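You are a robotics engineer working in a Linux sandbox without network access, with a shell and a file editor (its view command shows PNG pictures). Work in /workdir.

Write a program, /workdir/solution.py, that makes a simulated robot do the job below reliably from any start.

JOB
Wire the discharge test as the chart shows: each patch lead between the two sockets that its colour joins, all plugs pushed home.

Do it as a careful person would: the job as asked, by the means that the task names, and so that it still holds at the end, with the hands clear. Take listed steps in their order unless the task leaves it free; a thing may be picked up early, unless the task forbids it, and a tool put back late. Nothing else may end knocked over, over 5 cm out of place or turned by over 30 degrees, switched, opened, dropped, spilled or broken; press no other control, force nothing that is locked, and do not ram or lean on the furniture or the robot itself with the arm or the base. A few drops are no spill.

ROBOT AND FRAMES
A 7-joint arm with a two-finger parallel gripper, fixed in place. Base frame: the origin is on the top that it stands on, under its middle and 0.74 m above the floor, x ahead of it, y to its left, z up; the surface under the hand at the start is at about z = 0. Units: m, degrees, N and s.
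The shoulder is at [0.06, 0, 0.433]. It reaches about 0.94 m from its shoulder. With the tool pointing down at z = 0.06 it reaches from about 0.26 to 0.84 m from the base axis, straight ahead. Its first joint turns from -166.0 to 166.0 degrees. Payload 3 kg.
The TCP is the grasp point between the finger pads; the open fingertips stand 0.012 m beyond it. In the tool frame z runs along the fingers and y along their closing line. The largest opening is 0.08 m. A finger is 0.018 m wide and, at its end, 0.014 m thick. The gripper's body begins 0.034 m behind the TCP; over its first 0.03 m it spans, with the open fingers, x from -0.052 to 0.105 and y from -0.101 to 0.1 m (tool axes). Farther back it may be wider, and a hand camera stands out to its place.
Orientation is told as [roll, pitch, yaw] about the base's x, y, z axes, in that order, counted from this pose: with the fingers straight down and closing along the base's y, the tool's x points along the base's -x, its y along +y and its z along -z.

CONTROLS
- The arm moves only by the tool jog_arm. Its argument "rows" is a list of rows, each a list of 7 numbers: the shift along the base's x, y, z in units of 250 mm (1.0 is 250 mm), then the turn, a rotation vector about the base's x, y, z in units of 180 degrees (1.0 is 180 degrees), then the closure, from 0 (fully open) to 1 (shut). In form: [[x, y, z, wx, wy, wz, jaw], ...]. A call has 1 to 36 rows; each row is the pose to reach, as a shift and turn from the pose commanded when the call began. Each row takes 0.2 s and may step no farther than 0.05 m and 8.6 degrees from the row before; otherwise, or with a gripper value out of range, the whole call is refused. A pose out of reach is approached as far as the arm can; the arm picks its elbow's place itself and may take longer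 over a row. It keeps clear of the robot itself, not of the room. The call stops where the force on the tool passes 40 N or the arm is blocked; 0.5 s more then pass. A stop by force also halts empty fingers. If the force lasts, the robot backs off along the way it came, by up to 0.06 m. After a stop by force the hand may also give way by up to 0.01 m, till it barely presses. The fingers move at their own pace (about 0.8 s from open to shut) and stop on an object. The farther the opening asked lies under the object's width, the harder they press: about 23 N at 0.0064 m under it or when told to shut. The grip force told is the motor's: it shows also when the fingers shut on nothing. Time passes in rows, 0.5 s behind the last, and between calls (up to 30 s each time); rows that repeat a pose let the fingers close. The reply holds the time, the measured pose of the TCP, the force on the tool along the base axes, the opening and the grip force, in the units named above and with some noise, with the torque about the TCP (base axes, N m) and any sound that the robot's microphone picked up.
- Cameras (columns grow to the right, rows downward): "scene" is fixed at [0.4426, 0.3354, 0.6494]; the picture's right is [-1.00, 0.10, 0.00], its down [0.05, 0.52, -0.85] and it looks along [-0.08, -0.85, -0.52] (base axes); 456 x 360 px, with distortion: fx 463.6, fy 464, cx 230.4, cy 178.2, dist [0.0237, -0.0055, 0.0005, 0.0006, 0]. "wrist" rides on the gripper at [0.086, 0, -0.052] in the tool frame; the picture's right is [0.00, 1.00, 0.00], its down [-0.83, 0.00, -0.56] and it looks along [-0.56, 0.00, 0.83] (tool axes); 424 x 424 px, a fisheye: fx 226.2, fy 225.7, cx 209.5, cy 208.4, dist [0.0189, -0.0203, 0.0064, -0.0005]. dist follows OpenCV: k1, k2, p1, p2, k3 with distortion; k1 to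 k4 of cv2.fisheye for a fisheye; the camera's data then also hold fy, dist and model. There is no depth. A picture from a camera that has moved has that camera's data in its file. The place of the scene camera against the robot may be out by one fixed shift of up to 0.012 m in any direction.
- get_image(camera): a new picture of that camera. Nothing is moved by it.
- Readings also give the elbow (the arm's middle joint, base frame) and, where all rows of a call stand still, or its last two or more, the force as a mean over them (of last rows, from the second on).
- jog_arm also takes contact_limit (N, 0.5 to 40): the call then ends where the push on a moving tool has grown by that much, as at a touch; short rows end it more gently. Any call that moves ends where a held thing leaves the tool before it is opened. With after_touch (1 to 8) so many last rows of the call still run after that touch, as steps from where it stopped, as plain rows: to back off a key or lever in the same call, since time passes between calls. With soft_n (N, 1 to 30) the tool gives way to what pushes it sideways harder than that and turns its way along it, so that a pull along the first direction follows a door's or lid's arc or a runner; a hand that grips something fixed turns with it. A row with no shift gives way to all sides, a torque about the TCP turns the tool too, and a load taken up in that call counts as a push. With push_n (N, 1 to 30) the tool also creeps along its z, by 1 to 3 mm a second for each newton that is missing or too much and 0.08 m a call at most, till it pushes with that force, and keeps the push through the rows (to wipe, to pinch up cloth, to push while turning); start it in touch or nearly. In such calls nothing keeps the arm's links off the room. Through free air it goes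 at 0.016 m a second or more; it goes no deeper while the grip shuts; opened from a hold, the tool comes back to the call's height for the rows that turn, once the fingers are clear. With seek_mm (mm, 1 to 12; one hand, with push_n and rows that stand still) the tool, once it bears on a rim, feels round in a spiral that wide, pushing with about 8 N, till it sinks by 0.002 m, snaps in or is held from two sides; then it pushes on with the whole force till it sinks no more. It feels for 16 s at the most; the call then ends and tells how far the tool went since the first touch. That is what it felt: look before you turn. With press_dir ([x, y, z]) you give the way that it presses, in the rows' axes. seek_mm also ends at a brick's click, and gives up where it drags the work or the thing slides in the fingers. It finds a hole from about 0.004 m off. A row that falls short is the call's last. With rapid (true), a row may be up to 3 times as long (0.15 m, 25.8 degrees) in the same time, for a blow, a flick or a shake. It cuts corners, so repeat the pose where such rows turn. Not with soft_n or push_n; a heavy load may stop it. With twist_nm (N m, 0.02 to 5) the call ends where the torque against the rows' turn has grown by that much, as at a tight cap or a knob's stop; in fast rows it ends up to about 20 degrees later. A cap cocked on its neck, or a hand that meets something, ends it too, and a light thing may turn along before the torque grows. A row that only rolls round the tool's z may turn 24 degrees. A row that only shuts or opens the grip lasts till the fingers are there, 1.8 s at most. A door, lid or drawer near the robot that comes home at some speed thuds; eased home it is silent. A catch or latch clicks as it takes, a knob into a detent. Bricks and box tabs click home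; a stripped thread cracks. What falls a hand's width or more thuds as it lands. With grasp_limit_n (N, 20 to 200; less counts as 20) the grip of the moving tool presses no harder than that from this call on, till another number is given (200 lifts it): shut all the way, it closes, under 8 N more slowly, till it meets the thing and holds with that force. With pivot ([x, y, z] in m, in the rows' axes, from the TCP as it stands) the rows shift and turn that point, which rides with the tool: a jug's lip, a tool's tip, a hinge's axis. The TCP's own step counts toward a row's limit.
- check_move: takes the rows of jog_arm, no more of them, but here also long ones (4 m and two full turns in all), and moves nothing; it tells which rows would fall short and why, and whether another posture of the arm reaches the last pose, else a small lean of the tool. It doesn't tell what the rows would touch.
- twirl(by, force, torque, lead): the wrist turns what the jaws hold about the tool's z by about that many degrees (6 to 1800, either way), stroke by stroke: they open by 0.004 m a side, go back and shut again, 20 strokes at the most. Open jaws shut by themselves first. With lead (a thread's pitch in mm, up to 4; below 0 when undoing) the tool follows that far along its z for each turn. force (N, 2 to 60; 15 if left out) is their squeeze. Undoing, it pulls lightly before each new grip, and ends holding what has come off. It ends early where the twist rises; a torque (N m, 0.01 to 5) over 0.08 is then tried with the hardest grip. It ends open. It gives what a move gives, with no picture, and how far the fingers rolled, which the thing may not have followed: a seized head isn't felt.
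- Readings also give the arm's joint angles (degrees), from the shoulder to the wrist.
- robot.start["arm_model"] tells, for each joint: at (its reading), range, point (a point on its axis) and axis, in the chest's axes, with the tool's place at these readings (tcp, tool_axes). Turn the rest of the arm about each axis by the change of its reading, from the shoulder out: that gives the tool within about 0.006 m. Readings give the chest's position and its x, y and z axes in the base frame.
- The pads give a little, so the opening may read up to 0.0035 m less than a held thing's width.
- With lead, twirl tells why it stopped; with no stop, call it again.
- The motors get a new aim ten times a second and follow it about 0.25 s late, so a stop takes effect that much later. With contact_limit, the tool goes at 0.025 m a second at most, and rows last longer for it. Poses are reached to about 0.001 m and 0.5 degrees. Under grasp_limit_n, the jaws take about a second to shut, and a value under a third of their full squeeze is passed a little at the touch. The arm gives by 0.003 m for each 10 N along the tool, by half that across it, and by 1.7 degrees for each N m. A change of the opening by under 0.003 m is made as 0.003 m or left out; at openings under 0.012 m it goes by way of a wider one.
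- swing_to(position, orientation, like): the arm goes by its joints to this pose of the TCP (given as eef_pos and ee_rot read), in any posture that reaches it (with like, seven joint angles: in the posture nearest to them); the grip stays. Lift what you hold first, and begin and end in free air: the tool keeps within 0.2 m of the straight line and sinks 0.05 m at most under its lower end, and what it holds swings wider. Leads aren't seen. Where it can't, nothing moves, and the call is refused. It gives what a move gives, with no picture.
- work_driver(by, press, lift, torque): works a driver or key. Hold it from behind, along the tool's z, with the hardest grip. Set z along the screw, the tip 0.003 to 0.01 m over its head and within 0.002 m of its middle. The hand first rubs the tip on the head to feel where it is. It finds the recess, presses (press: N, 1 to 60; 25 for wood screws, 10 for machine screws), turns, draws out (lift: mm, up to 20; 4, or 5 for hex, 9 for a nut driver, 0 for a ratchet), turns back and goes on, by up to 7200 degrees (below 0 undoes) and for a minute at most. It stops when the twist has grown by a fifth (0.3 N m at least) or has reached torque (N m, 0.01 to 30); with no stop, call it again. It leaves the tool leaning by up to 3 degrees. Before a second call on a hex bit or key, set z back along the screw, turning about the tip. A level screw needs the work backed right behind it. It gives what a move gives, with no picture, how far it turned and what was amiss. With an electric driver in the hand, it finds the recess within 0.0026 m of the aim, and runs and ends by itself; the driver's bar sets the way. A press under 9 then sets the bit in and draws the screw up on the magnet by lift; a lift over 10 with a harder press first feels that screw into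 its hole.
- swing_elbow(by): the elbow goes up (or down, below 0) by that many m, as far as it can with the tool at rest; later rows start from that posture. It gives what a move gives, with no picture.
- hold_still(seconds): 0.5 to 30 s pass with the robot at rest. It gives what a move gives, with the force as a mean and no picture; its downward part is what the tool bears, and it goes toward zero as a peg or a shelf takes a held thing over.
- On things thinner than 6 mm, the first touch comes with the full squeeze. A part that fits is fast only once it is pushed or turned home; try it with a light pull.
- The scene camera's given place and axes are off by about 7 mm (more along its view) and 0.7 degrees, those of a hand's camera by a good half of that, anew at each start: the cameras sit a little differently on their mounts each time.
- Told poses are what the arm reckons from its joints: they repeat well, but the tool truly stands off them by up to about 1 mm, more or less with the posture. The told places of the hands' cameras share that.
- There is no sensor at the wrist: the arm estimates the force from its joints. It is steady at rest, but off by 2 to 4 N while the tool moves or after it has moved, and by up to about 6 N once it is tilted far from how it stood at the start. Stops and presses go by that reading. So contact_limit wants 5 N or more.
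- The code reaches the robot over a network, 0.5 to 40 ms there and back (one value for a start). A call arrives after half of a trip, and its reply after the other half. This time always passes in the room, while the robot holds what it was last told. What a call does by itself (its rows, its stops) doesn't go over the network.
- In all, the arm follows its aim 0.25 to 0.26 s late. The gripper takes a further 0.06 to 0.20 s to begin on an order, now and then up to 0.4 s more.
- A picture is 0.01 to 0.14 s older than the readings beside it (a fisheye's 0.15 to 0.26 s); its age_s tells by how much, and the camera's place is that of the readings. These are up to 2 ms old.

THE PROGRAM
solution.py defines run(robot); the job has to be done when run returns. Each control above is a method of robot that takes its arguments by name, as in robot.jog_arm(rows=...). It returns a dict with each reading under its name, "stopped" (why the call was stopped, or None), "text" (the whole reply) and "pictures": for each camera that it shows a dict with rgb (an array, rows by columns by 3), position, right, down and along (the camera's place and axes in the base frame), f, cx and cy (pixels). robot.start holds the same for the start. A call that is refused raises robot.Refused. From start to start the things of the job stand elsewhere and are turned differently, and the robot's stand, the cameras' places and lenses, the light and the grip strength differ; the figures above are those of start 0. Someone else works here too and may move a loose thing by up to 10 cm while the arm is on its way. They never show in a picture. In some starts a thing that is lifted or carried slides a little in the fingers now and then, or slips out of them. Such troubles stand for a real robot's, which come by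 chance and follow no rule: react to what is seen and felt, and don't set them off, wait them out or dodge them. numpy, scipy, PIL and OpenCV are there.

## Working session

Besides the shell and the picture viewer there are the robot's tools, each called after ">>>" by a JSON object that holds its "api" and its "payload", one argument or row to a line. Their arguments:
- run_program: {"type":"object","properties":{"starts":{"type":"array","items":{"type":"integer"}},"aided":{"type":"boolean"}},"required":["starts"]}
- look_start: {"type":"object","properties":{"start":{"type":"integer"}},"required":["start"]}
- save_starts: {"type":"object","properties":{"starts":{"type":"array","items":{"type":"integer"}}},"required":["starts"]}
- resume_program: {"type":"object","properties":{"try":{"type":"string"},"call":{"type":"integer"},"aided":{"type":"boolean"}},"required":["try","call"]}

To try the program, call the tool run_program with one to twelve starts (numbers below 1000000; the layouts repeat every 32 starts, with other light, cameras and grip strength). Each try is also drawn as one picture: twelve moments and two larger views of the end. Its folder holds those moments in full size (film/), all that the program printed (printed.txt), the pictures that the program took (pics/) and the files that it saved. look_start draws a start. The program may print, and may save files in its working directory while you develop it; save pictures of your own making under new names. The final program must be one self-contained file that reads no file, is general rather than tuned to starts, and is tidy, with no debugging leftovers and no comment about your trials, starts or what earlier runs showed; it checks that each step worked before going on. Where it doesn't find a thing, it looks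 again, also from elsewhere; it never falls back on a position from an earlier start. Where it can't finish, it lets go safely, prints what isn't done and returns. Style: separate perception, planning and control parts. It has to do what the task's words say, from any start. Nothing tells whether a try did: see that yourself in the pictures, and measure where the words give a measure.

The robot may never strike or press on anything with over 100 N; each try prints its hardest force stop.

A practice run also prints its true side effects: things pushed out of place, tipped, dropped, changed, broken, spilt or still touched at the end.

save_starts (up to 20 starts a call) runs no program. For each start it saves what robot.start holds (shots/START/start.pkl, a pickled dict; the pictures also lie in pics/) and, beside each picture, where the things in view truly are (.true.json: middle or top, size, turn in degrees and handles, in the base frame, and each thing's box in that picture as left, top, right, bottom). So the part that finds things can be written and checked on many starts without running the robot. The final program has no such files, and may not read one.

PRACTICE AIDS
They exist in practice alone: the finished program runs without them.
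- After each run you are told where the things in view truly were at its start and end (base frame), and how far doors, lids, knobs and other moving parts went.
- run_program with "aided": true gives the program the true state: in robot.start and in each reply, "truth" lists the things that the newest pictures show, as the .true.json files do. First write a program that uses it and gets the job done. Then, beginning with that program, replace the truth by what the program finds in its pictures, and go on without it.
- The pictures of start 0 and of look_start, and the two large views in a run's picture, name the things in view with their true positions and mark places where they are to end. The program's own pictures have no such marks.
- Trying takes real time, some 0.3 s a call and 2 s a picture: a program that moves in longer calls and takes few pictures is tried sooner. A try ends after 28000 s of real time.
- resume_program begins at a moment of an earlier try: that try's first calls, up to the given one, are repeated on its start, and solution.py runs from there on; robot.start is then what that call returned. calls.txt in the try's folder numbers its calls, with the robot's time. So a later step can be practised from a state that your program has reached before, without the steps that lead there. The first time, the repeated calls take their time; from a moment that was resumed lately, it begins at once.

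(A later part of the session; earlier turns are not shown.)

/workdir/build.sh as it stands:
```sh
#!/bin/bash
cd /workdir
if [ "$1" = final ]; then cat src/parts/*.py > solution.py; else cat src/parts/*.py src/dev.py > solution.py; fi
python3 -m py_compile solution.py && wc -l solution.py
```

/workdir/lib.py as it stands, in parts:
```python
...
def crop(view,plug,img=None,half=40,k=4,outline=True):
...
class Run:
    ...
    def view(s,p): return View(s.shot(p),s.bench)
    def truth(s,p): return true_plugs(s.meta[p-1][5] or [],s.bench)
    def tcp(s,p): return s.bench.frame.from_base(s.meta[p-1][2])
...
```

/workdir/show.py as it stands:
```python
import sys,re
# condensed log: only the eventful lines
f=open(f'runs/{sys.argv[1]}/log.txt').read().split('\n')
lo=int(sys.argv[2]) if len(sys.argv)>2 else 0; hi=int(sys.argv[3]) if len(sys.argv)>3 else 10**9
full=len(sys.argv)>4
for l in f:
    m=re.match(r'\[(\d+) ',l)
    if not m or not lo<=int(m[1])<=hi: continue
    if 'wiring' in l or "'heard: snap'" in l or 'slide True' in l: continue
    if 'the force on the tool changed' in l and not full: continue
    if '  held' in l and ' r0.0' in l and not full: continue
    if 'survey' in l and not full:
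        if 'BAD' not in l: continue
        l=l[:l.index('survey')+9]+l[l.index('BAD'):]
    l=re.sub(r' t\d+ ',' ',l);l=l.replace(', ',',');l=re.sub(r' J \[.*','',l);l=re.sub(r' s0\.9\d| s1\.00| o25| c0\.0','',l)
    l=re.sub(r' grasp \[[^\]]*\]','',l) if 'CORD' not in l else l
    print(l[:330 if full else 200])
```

```bash
cd /workdir && for s in 63 31 51 62; do echo == $s; grep -n -E "Setback|gaps|stopped" runs/040_start$s/log.txt | grep -v "as much as was aske" | cut -c1-220 | head -12; done; python3 show.py 040_start63 | grep -v -E "press|SWING" | cut -c1-190
```

```text
== 63
10:[87 t125 p25]    ! ['stopped in row 1: the force on the tool passed its limit at 40 N (the '] [-176, -115, 19] [-1.  3.  7.] 0.0172
31:[234 t366 p48]    ! ['stopped in row 2: it sank and bears again, or is held from two sides; '] [-32, -214, 44] [-2. -1.  0.] 0.012
35:[249 t388 p49]    ! ['stopped in row 2: it sank and bears again, or is held from two sides; '] [-35, -215, 43] [2. 0. 1.] 0.012
38:[258 t401 p49] PRINT Setback: the plug didn't go in
39:[273 t422 p53] gaps {0: -0.3}
45:[304 t470 p59]    ! ['stopped in row 2: it sank and bears again, or is held from two sides; '] [-24, -214, 47] [-3. -1.  1.] 0.012
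51:[324 t501 p63] PRINT Setback: the jaws stand at 0.0 mm
56:[369 t579 p77]    ! ['stopped in row 12: the force on the tool changed by as much as was ask'] [-225, -36, 12] [ 0. -0.  2.] 0.0164
107:[682 t1069 p131] gaps {0: -0.1, 1: 0.1, 2: 0.0, 3: -0.3, 4: -0.1, 5: 0.2, 6: -0.6, 7: 0.5}
== 31
22:[159 t242 p41]    ! ['stopped in row 2: it sank and bears again, or is held from two sides; '] [-31, -214, 44] [-2.  0.  1.] 0.0118
73:[452 t720 p90]    ! ['stopped in row 11: the force on the tool changed by as much as was ask'] [-159, 48, 12] [-0. -0.  1.] 0.0159
98:[633 t1024 p124] gaps {0: -0.7, 1: 0.0, 2: 0.4, 3: -0.2, 4: -0.5, 5: 0.3, 6: -1.2, 7: 0.1}
== 51
71:[433 t694 p88] PRINT Setback: the plug isn't where it was seen
80:[507 t804 p107] gaps {0: 0.0, 1: 0.4, 2: 0.5, 3: 0.7, 4: 0.4, 5: -0.2, 6: -1.3, 7: -1.1}
== 62
35:[229 t357 p55] PRINT Setback: the plug lies badly in the fingers
78:[528 t796 p100] gaps {0: 0.0, 1: 0.2, 2: 1.0, 3: -0.2, 4: -0.2, 5: -0.7, 6: -0.2, 7: 0.0}
[38 p13] rolls [0,0,0,0,0,0,0,-14]
[44 p16] STEP bla[16,330,5]h-7 y-27 LEAN7,0 o32 c0.5 -> [-80,250] y0 cost 3.5
[63 p20] STEP red[-140,-172,8]h24 y44 LEAN0,-14 o26 c1.4 -> [-215,-156] y0 cost 5.4
[82 p24] STEP red[-174,-116,7]h-12 y-12 c0.2 -> [-242,0] y0 cost 2.4
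[87 p25]    ! ['stopped in row 1: the force on the tool passed its limit at 40 N (the '] [-176,-115,19] [-1.  3.  7.] 0.0172
[101 p28] STEP bla[-81,249,6]h-19 y-19 -> socket 0 cost 1.0
[110 p30]   held [ 1.5 -1.4 -6.9] r1.3 h0.3 guess [ 2.1  0.  -7.2] true [-1.7  0.2 -6.7] 0 0
[152 p33] STEP yel[-149,95,7]h-14 y-14 -> [-162,0] y0 cost 3.5
[171 p37] STEP yel[-137,134,8]h24 y24 -> [-242,62] y0 cost 1.7
[190 p41] STEP red[-205,-152,8]h-24r3 y-24 c0.2 -> [-192,-62] y0 cost 6.7
[209 p45] STEP bla[-136,-157,7]h-0 s0.89 y30 o37 c1.3 -> socket 7 cost 2.3
[218 p47]   held [ 3.  -1.2 -4.6] r-4.1 h0.3 guess [ 1.8  0.  -9.7] true [ 6.9  0.3 -9.9] 0 0
[224 p47]   slide False [1.2 0.6 1.1] [-11.   1.   7.] roll-14 pitch-4
[228 p48]   held [ 3.4 -1.2 -4.4] r-2.0 h-0.2 guess [ 1.8  0.  -9.7] true [ 6.9  0.6 -8.8] 1 0
[234 p48]    ! ['stopped in row 2: it sank and bears again,or is held from two sides; '] [-32,-214,44] [-2. -1.  0.] 0.012
[234 p48]   feel True [7.6 1.3 3.2] [-2. -1.  0.] roll-14 pitch-2
[243 p49]   held [ 3.  -1.2 -4.4] r-2.4 h-0.2 guess [ 1.8  0.  -9.7] true [ 6.3  0.4 -9.4] 1 0
[249 p49]    ! ['stopped in row 2: it sank and bears again,or is held from two sides; '] [-35,-215,43] [2. 0. 1.] 0.012
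[249 p49]   feel True [4.1 0.5 2.3] [2. 0. 1.] roll-14 pitch-2
[258 p49] PRINT Setback: the plug didn't go in
[273 p53] gaps {0: -0.3}
[279 p56] STEP bla[-179,-137,5]h40 s0.86 y40 c0.2 -> socket 7 cost 1.2
[288 p58]   held [ 2.2 -1.1 -8.4] r1.7 h0.4 guess [ 2.6  0.  -9.6] true [ 1.2 -0.1 -9.8] 2 0
[294 p58]   slide False [1.7 0.1 0.5] [-12.   0.   5.] roll-14 pitch2
[298 p59]   held [ 2.3 -1.2 -8.7] r2.1 h0.5 guess [ 2.6  0.  -9.6] true [  1.4   0.2 -10.2] 2 0
[304 p59]    ! ['stopped in row 2: it sank and bears again,or is held from two sides; '] [-24,-214,47] [-3. -1.  1.] 0.012
[304 p59]   feel True [14.   0.4  1.9] [-3. -1.  1.] roll-14 pitch2
[319 p62] STEP red[-213,-56,8]h3 y3 c0.2 -> [-132,94] y0 cost 5.9
[324 p63] PRINT Setback: the jaws stand at 0.0 mm
[332 p66] STEP red[-181,-70,13]h-16r6 s0.85 y-16 c1.3 -> [-132,94] y0 cost 7.1
[363 p76] survey 9 BAD yel[-216,78,6]h0s0.00 true yel[-214,86,7]h-136
[363 p76] STEP red[-162,-78,8]h-23 grasp [-225,-36] y131 o16 c0.8 -> [-280,-131] y131 CORD cost 6.0
[369 p77]   table [-225.1  -36.3   12.3] [ 0. -0.  2.]
[385 p80] STEP red[-209,-152,9]h-13r6 y-3 o28 c0.1 -> [-242,-31] y0 cost 6.7
[404 p84] STEP red[-183,31,8]h-8r-2 y-8 -> [-162,125] y0 cost 5.3
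[423 p88] STEP red[-235,-33,7]h-38 y-38 -> [-82,31] y0 cost 3.3
[442 p92] STEP red[-157,122,8]h23 y23 -> socket 1 cost 2.3
[451 p94]   held [ 1.8 -1.3 -8.9] r0.1 h0.7 guess [ 1.5  0.  -9.2] true [-0.7  0.2 -9.7] -1 1
[472 p97] STEP red[-88,37,8]h-18 y-18 -> socket 2 cost 1.0
[481 p99]   held [ 1.8 -1.7 -9.5] r2.1 h-1.3 guess [ 2.3  0.  -9.4] true [-0.8  0.1 -9.7] 0 0
[521 p102] STEP yel[-153,-61,8]h-3 y-3 c0.2 -> [-192,0] y0 cost 1.5
[540 p106] STEP blu[-62,-104,8]h35 y25 o28 c0.1 -> socket 6 cost 2.2
[549 p108]   held [ 1.8 -1.4 -8.5] r-1.0 h-0.7 guess [ 1.9  0.  -9.8] true [-0.1  0.5 -9.2] -1 0
[571 p111] STEP blu[-90,-53,7]h55 y45 o28 c0.1 -> socket 5 cost 1.1
[580 p113]   held [ 2.3 -1.2 -8.7] r0.2 h0.4 guess [ 2.5  0.  -9.6] true [  0.2   0.3 -10.1] 0 0
[601 p116] STEP yel[-190,0,7]h9 y9 -> [-82,-31] y0 cost 3.4
[620 p120] STEP yel[-216,73,8]h78 y78 c0.2 -> socket 3 cost 2.2
[629 p122]   held [ 2.2 -1.2 -8.4] r3.9 h0.4 guess [ 2.4  0.  -9.7] true [ 0.8  0.4 -9. ] 3 0
[650 p125] STEP yel[-77,-34,8]h-17 y-17 -> socket 4 cost 1.0
[659 p127]   held [ 1.9 -1.5 -9.7] r2.3 h-1.4 guess [ 2.5  0.  -9.6] true [-2.   0.1 -9.1] 2 0
[682 p131] gaps {0: -0.1,1: 0.1,2: 0.0,3: -0.3,4: -0.1,5: 0.2,6: -0.6,7: 0.5}
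[683 p131] PRINT All leads are wired as the chart shows.
[683 p131] truth red[-19,159,36]h0 red[-19,94,36]h0 yel[-18,34,36]h0 yel[-18,-31,36]h0 blu[-19,-91,36]h0 blu[-19,-156,36]h0 bla[-18,-215,36]h0 bla[-18,220,36]h0
```

```bash
cd /workdir && python3 show.py 040_start31 | grep -v -E "press|SWING" | cut -c1-190 | head -50; python3 show.py 040_start62 200 260 f| cut -c1-190;  cat > /tmp/v.py <<'EOF'
exec(open('lib.py').read())
ims=[]
for run,p in (('040_start63',47),('040_start63',58),('040_start63',30)):
    R=Run(run);v=R.view(p);t=R.tcp(p)
    q=min([x for x in R.truth(p) if x.colour=='black'],key=lambda x:np.linalg.norm(x.centre-t))
    ims.append(np.vstack([crop(v,q,half=70,k=3),crop(v,q,(v.colours['black']*v.table).astype(np.float32),half=70,k=3)]))
cv2.imwrite('v/a.png',np.hstack(ims))
EOF
python3 /tmp/v.py; sed -n 1,115p src/parts/2a_view.py
```

```text
[39 p13] rolls [0,0,0,0,0,0,0,-18]
[45 p16] STEP red[-140,-173,7]h25 y45 LEAN0,-14 o26 c1.4 -> [-215,-156] y0 cost 5.4
[64 p20] STEP red[-175,-115,6]h-11 y-11 c0.2 -> [-242,0] y0 cost 2.4
[83 p24] STEP red[-170,-113,7]h-13 y-23 o28 c1.0 -> [-242,-31] y0 cost 3.5
[114 p34] STEP red[-200,-158,8]h-19r5 y-19 c0.2 -> [-267,-125] y0 cost 1.5
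[133 p38] STEP bla[-142,-156,7]h3 s0.85 y33 o37 c1.3 -> socket 7 cost 2.3
[142 p40]   held [ 3.2 -1.3 -5.1] r-4.6 h-0.8 guess [ 2.   0.  -9.9] true [ 5.8 -0.4 -7.9] 1 0
[149 p40]   slide False [ 5.2 -0.1  0.2] [-15.  -2.   4.] roll-18 pitch-5
[153 p41]   held [ 3.3 -1.3 -6.1] r0.7 h-0.5 guess [ 2.   0.  -9.9] true [ 7.  -0.3 -8.3] 4 0
[159 p41]    ! ['stopped in row 2: it sank and bears again,or is held from two sides; '] [-31,-214,44] [-2.  0.  1.] 0.0118
[159 p41]   feel True [8.4 0.4 2.3] [-2.  0.  1.] roll-18 pitch1
[175 p44] STEP red[-183,-79,7]h-18 y-18 c0.2 -> [-242,0] y0 cost 1.4
[194 p48] STEP bla[16,330,5]h-5 y-25 LEAN7,0 o32 c0.5 -> [-80,250] y0 cost 3.5
[213 p52] STEP bla[-79,249,5]h-19 y-19 -> socket 0 cost 1.0
[222 p54]   held [  2.9  -1.  -10. ] r1.3 h-0.0 guess [ 2.7  0.  -9.6] true [ 0.4 -0.1 -9.2] 0 0
[263 p57] STEP blu[-58,-101,7]h28 y18 o28 c0.1 -> socket 6 cost 2.4
[272 p59]   held [ 3.  -0.8 -9.8] r-0.5 h0.2 guess [ 3.   0.  -9.6] true [ 0.7  0.5 -9.3] 0 0
[294 p62] STEP blu[-88,-49,7]h55 y45 o28 c0.1 -> socket 5 cost 1.1
[324 p67] STEP yel[-149,95,6]h-14 y-14 -> [-132,-31] y0 cost 3.8
[343 p71] STEP yel[-136,132,7]h37r3 y37 -> socket 3 cost 2.1
[352 p73]   held [ 1.8 -0.8 -8.7] r-0.3 h0.1 guess [ 2.   0.  -9.2] true [ 0.8 -0.  -8.6] 0 0
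[373 p76] STEP yel[-130,-46,8]h-34 y-34 -> socket 4 cost 1.0
[382 p78]   held [ 2.8 -0.9 -8.6] r-0.9 h-0.6 guess [ 2.8  0.  -9.1] true [ 1.  -0.3 -8.3] -1 0
[404 p81] STEP red[-254,-139,6]h-54 y-64 o28 c0.3 -> [-217,-31] y0 cost 6.7
[427 p85] STEP red[-235,-20,8]h47r-3 s0.89 y47 c0.2 -> [-107,156] y0 cost 3.5
[446 p89] STEP red[-144,12,7]h-68r4 grasp [-159,48] y119 o16 c0.4 -> [-236,27] y119 CORD cost 4.6
[452 p90]   table [-158.8   47.6   12.4] [-0. -0.  1.]
[467 p93] STEP red[-130,132,12]h33r-15 y33 LEAN-6,9 c0.2 -> [-162,156] y0 cost 4.2
[486 p97] survey 3 BAD red[-157,152,17]h14r-22s0.96 true red[-159,153,12]h14r-26
[486 p97] STEP red[-217,9,7]h-87r4 s0.88 y93 c0.2 -> [-215,-31] y180 cost 4.6
[506 p101] survey 3 BAD red[-237,39,14]h7r-14s0.97 true red[-240,39,10]h13r-21
[506 p101] STEP red[-237,39,14]h7r-14 y7 LEAN-1,10 -> [-217,156] y0 cost 4.7
[525 p105] survey 3 BAD red[-206,146,14]h18r-13s0.91 true red[-210,148,10]h14r-21
[525 p105] STEP red[-218,6,6]h-63r3 s0.87 y-73 o28 c0.3 -> [-132,94] y0 cost 3.5
[548 p109] survey 3 BAD red[-194,148,15]h14r-17s0.99 true red[-185,141,11]h101r-22 red[-131,90,12]h20r-11s0.99 true red[-133,93,6]h7r-11
[548 p109] STEP red[-194,148,15]h14r-17 y14 LEAN-3,11 -> socket 1 cost 2.1
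[557 p111]   held [ 1.3 -0.9 -7.4] r-9.9 h-0.2 guess [ 0.6  0.  -6.3] true [ 10.1 -10.5  -8.8] -10 89
[579 p114] survey 3 BAD red[-130,64,10]h-68r-5s0.97 true red[-129,66,6]h-73r-11
[579 p114] STEP red[-130,64,10]h-68r-5 y112 -> [-160,94] y180 cost 3.5
[600 p118] STEP red[-120,87,8]h-22r-3 y-22 c0.2 -> socket 2 cost 1.2
[609 p120]   held [ 1.8 -0.6 -9.4] r-7.1 h-0.6 s0.83 guess [ 2.4  0.  -9.7] true [ -0.8   0.1 -11.5] -6 0
[633 p124] gaps {0: -0.7,1: 0.0,2: 0.4,3: -0.2,4: -0.5,5: 0.3,6: -1.2,7: 0.1}
[634 p124] PRINT All leads are wired as the chart shows.
[634 p124] truth red[3,94,36]h180 red[-18,157,36]h9 yel[-18,33,36]h-0 yel[-18,-32,36]h-0 blu[-18,-92,36]h-0 blu[-18,-157,36]h-0 bla[-18,-216,36]h-0 bla[-17,219,36]h-0
[212 p50]   press True [ -17.5 -157.9   45.1] [-1.  0. -0.] 0.0122 34 [(-42,0),(-23,8),(-22,12),(-22,14),(-17,10),(-17,14),(-18,1)]
[220 p53] survey 3 red[-232,-128,6]h-28 red[-240,0,6]h5 yel[-102,71,7]h1 yel[-103,135,7]h2 blu[-85,-15,7]h46
[220 p53] STEP blu[-85,-15,7]h46 y36 o28 c0.1 -> socket 5 cost 1.1
[229 p55]   held [  2.4   0.9 -11.2] r15.2 h0.7 guess [ 2.7  0.  -9.2] true [-0.4 -0.4 -9.1] 16 0
[229 p55] PRINT Setback: the plug lies badly in the fingers
[232 p55]    ! ['stopped in row 7: the force on the tool changed by as much as was aske'] [-82,-62,22] [ 0. -0.  1.] 0.0122
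[242 p58] survey 3 red[-233,-128,5]h-28 red[-241,0,5]h5 yel[-101,72,5]h1 yel[-103,136,5]h1 blu[-75,-61,6]h20
[242 p58] STEP blu[-75,-61,6]h20 y20 -> socket 5 cost 1.0
[251 p60]   held [ 1.4  1.  -8.8] r-0.6 h0.6 guess [ 1.7  0.  -9.3] true [-0.2 -0.2 -8.9] 0 0

# ======================================================================================
# Perception
# ======================================================================================


class Camera:
    """A camera's place and lens, in a given frame and with a correction of its mount."""

    def __init__(self, picture, frame=Frame(), mount=np.zeros(6)):
        axes = np.array([picture["right"], picture["down"], picture["along"]])
        self.position = frame.from_base(np.asarray(picture["position"]) + mount[:3] @ axes)
        self.axes = turned(mount[3:]).T @ axes @ frame.axes
        self.focal = np.array([picture["f"], picture.get("fy", picture["f"])])
        self.middle = np.array([picture["cx"], picture["cy"]])
        self.fisheye = picture.get("model") == "fisheye"
        self.distortion = np.asarray(picture.get("dist", np.zeros(5)))

    def fisheye_radius(self, angle):
        return angle * np.polyval([*self.distortion[3::-1], 1.0], angle ** 2)

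    def project(self, points):
        """The column and row at which each point shows."""
        local = (points - self.position) @ self.axes.T
        across, depth = local[..., :2], local[..., 2:]
        if self.fisheye:
            radius = np.maximum(np.linalg.norm(across, axis=-1, keepdims=True), 1e-9)
            flat = across / radius * self.fisheye_radius(np.minimum(np.arctan2(radius, depth), 1.3))
        else:
            k1, k2, _, _, k3 = self.distortion
            flat = across / np.maximum(depth, 1e-3)
            flat = flat * np.polyval([k3, k2, k1, 1.0], np.minimum((flat ** 2).sum(-1, keepdims=True), 1.0))
        return flat * self.focal + self.middle

    def sample(self, image, points):
        """The picture's values at these points (0 outside it), for a 2-D array of points."""
        pixels = self.project(points).astype(np.float32)
        return cv2.remap(image, pixels[..., 0], pixels[..., 1], cv2.INTER_LINEAR)


def balanced(rgb, usable=True):
    """The picture divided by the colour of its plain grey parts."""
    image = rgb.astype(np.float32) + 4.0
    level = image.mean(2)
    plain = usable & (np.ptp(image, axis=2) < 0.35 * level)
    plain &= level > np.percentile(level[plain], 35)
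    return image / np.median(image[plain], axis=0)


# ---- The row of boxes ----------------------------------------------------------------


def box_colour_maps(rgb):
    """How much each pixel looks like the blue, the white, the yellow and the dark box."""
    image = balanced(rgb)
    red, green, blue = np.moveaxis(np.log(image), 2, 0)
    level = np.log(image.mean(2))
    grey = ramp(np.abs(red - blue) + np.abs(red - green), 0.45, 0.25)
    return np.stack([ramp(blue - red, 0.35, 0.7),
                     grey * ramp(level, -0.05, 0.3),
                     ramp(green - blue, 0.5, 1.0) * ramp(red - green, 0.9, 0.6),
                     grey * ramp(level, -0.3, -0.6)])


def row_pattern():
    """Points (x, y, z, box, weight) that should (1) or should not (-1) show a box's colour."""
    points = []
    for box, across in itertools.product(range(4), np.linspace(-0.048, 0.048, 7)):
        y = (1.5 - box) * BOX_PITCH + across
        for x in np.linspace(0.008, 0.085, 6):
            on_dial = box == 2 and abs(across) < 0.04 and 0.03 < x < 0.08
            points.append((x, y, BOX_HEIGHT, 1 if on_dial else box, 1))
        if box != 1:
            points += [(0.0, y, z, box, 1) for z in (0.012, 0.025, 0.04, 0.055)]
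            points += [(x, y, z, box, -1) for x, z in ((-0.015, 0.0), (-0.03, 0.0), (0.11, BOX_HEIGHT))]
    return np.array(points)


def pattern_scores(camera, maps, pattern, places):
    """How well a pattern fits the colour maps at each place (x, y, heading); 1 is best."""
    places = np.atleast_2d(places)
    flat = (pattern[:, 0] + 1j * pattern[:, 1]) * np.exp(1j * np.radians(places[:, 2:]))
    points = np.stack(np.broadcast_arrays(places[:, :1] + flat.real, places[:, 1:2] + flat.imag, pattern[:, 2]), -1)
    pixels = camera.project(points)
    layer = np.broadcast_to(pattern[:, 3], flat.shape)
    values = map_coordinates(maps, [layer, pixels[..., 1], pixels[..., 0]], order=1)
    return values @ pattern[:, 4] / np.maximum(pattern[:, 4], 0).sum()


def best_place(camera, maps, pattern, places):
    """The place (x, y, heading) near one of the given ones where a pattern fits best, and its score."""
    rough = pattern_scores(camera, maps, pattern[pattern[:, 4] > 0][::11], places)
    places = places[np.argsort(-rough)[:3000]]
    fits = []
    for place in places[np.argsort(-pattern_scores(camera, maps, pattern, places))[:6]]:
        simplex = place + np.vstack([np.zeros(3), np.diag([0.01, 0.01, 3.0])])
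        fits.append(minimize(lambda p: -pattern_scores(camera, maps, pattern, p)[0], place, method="Nelder-Mead",
                             options={"initial_simplex": simplex, "xatol": 0.01, "fatol": 1e-3}))
    best = min(fits, key=lambda fit: fit.fun)
    return best.x, -best.fun


def find_row(picture):
    """The bench frame, to a centimetre or two, or None if the picture doesn't show the boxes."""
    places = grid(np.arange(-0.2, 0.9, 0.025), np.arange(-0.8, 0.8, 0.025), np.arange(0.0, 360.0, 8.0))
    place, score = best_place(Camera(picture), box_colour_maps(picture["rgb"]), row_pattern(), places)
    return Frame(*place) if score > 0.5 else None


def find_row_near(picture, frame):
    """A better bench frame from a close picture, or None if it shows no boxes near this one."""
    places = grid(np.arange(-0.06, 0.061, 0.01), np.arange(-0.06, 0.061, 0.01), np.arange(-8.0, 9.0, 2.0))
    place, score = best_place(Camera(picture, frame), box_colour_maps(picture["rgb"]), row_pattern(), places)
    return Frame(*frame.to_base(place * [1, 1, 0])[:2], frame.heading + place[2]) if score > 0.45 else None
```

View /workdir/v/a.png

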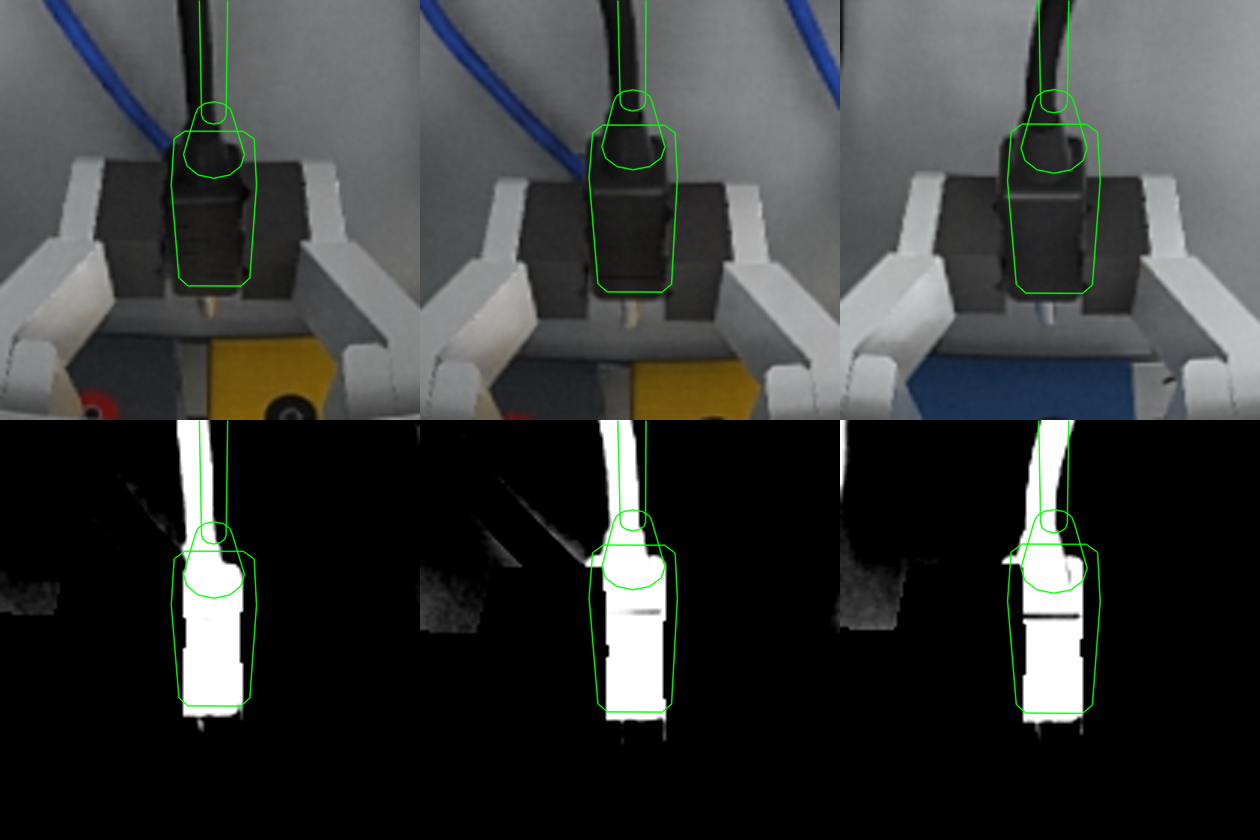

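```bash
cd /workdir && cat > t_twist.py <<'EOF'
import re,glob,numpy as np
rows=[]
for f in sorted(glob.glob('runs/0[34]*_start*/log.txt')):
    st=None;L=open(f).read().split('\n')
    for i,l in enumerate(L):
        m=re.search(r'STEP (\w+)\[.*?\]h(-?\d+)(?:r(-?\d+))? s[\d.]+ grasp \[.*?\] y(-?\d+).*-> socket',l)
        if m: st=(m[1],int(m[4])-int(m[2]),int(m[3] or 0))
        elif 'STEP' in l: st=None
        m=re.search(r'p(\d+)\]   held \[(.*?)\] r(\S+) h\S+ s(\S+) guess \[(.*?)\] true \[(.*?)\] (\S+) (\S+)',l)
        if m and st:
            e,g,t=[np.array(m[k].split(),float) for k in (2,5,6)]
            nxt=[x for x in L[i+1:i+4] if 'slide' in x or 'Setback' in x]
            if abs(float(m[8]))<20: rows.append((f.split('/')[1],int(m[1]),st,e,g,t,float(m[3]),float(m[7]),bool(nxt) and 'slide True' in nxt[0]))
            st=None
print(len(rows))
for tw in (0,10,20,30):
    R=[r for r in rows if abs(abs(r[2][1])-tw)<3]
    D=np.array([r[5]-r[4] for r in R]);E=np.array([r[5]-r[3] for r in R])
    print(tw,len(R),'true-guess',D.mean(0).round(1),D.std(0).round(1),'true-est',E.mean(0).round(1),E.std(0).round(1),'slid',sum(r[8] for r in R))
for r in rows:
    if not r[8] or abs(r[2][1])>15: print(r[0],r[1],r[2],'est',r[3],r[6],'guess',r[4],'true',r[5],r[7],r[8])
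EOF
python3 t_twist.py | cut -c1-170
```

```text
347
0 293 true-guess [-1.7  0.   0.2] [1.3 0.5 0.7] true-est [-1.4 -0.3 -0.1] [1.3 1.  0.7] slid 286
10 41 true-guess [-1.6  0.2  0.3] [1.2 0.5 0.7] true-est [-1.4 -0.1  0.1] [1.1 1.1 1.1] slid 39
20 11 true-guess [-1.5 -0.1  0.6] [1.5 0.3 0.8] true-est [-1.5 -0.6  0.1] [1.2 1.1 1.1] slid 10
30 2 true-guess [ 4.4 -0.1  0.9] [0.7 0.4 1.1] true-est [ 3.2  1.2 -4.1] [0.7 0.3 1.2] slid 0
032_start34 66 ('bla', -20, 0) est [ 1.9 -0.1 -9.5] 5.3 guess [ 1.7  0.  -9.2] true [ 0.5 -0.1 -8.8] 3.0 True
032_start36 25 ('bla', 0, 0) est [ 1.8  1.  -8.5] 0.1 guess [ 1.5  0.  -9.2] true [-0.4  0.2 -9. ] 0.0 False
032_start44 79 ('red', -20, 2) est [ 2.2  1.1 -9.3] 2.2 guess [ 2.4  0.  -9.7] true [-0.5 -0.1 -6.9] 1.0 True
033_start72 29 ('bla', 20, 0) est [ 1.7 -0.3 -9.1] 2.1 guess [ 1.2  0.  -9.3] true [ 0.5 -0.9 -8.6] 0.0 True
033_start73 29 ('bla', 20, 0) est [ 2.  -0.7 -8.4] 2.6 guess [ 1.8  0.  -9.5] true [ 0.5  0.1 -8.8] 1.0 True
033_start74 61 ('yel', -20, 0) est [ 2.1  2.2 -9.6] -0.2 guess [ 2.7  0.  -9.3] true [ 0.7  0.2 -8.5] -1.0 True
033_start75 106 ('red', 0, 0) est [ 2.4 -0.8 -9.3] 19.2 guess [ 2.7  0.  -8.7] true [ 2.7 -0.7 -8.4] 20.0 False
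033_start98 58 ('bla', -20, 0) est [ 1.7 -1.  -8.8] 1.3 guess [ 1.9  0.  -9.2] true [-0.3  0.1 -9.4] 0.0 True
036_start20 96 ('yel', 0, 0) est [ 3.1  0.9 -8. ] -0.7 guess [ 2.8  0.  -9.3] true [ 1.   0.5 -9.4] 0.0 False
036_start21 130 ('bla', 20, 0) est [10.9  0.7 -9.1] -1.5 guess [ 10.2   0.  -10. ] true [12.1 -0.3 -9.7] 1.0 True
038_start52 101 ('bla', 0, 0) est [ 7.4  1.  -9.7] 1.1 guess [ 7.7  0.  -9.5] true [  6.3  -0.8 -10. ] 0.0 False
038_start53 147 ('bla', 10, -17) est [  5.8  -1.  -10.1] -5.7 guess [ 6.2  0.  -8.5] true [ 1.   0.2 -6.8] -2.0 False
038_start56 82 ('red', 0, -10) est [-7.6  0.1 -6.3] 10.4 guess [ 1.3  0.  -6. ] true [ -0.6   1.1 -10.8] -15.0 False
038_start84 90 ('blu', -20, 2) est [ 1.9 -0.3 -8.9] -0.1 guess [ 1.6  0.  -9.6] true [ 0.1  0.3 -9.9] 0.0 True
040_start31 40 ('bla', 30, 0) est [ 3.2 -1.3 -5.1] -4.6 guess [ 2.   0.  -9.9] true [ 5.8 -0.4 -7.9] 1.0 False
040_start50 52 ('blu', -20, 0) est [ 1.2 -0.2 -8.8] -0.2 guess [ 1.4  0.  -9.6] true [-1.1  0.1 -9.2] 0.0 True
040_start50 93 ('bla', 0, 0) est [ 2.1 -0.9 -8.4] 2.5 guess [ 2.3  0.  -9.3] true [-0.8 -0.5 -9. ] 0.0 False
040_start60 56 ('red', -20, 0) est [ 2.   1.5 -7.9] -1.1 guess [ 1.9  0.  -9.9] true [ 1.8 -0.4 -9.7] -1.0 True
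040_start60 70 ('blu', -20, -3) est [  6.5   1.9 -10.4] -4.1 guess [  6.8   0.  -10.1] true [ 3.  -0.4 -9.4] -4.0 False
040_start62 55 ('blu', -10, 0) est [  2.4   0.9 -11.2] 15.2 guess [ 2.7  0.  -9.2] true [-0.4 -0.4 -9.1] 16.0 False
040_start63 47 ('bla', 30, 0) est [ 3.  -1.2 -4.6] -4.1 guess [ 1.8  0.  -9.7] true [ 6.9  0.3 -9.9] 0.0 False
040_start63 58 ('bla', 0, 0) est [ 2.2 -1.1 -8.4] 1.7 guess [ 2.6  0.  -9.6] true [ 1.2 -0.1 -9.8] 2.0 False
```

```bash
cd /workdir && ./build.sh final && cmp solution.py v/final_039.py && echo same && ls runs | sed 's/.*_start//' | sort -n | uniq | tr '\n' ' '
```

```text
1826 solution.py
same
0 1 2 3 4 5 6 7 8 9 10 11 12 13 14 15 16 17 18 19 20 21 22 23 24 25 26 27 28 29 30 31 32 33 34 35 36 37 38 39 40 41 42 43 44 45 46 47 48 49 50 51 52 53 55 56 57 58 59 60 62 63 64 65 66 67 68 70 71 72 73 74 75 76 84 98 100 113 116 118 120 
```

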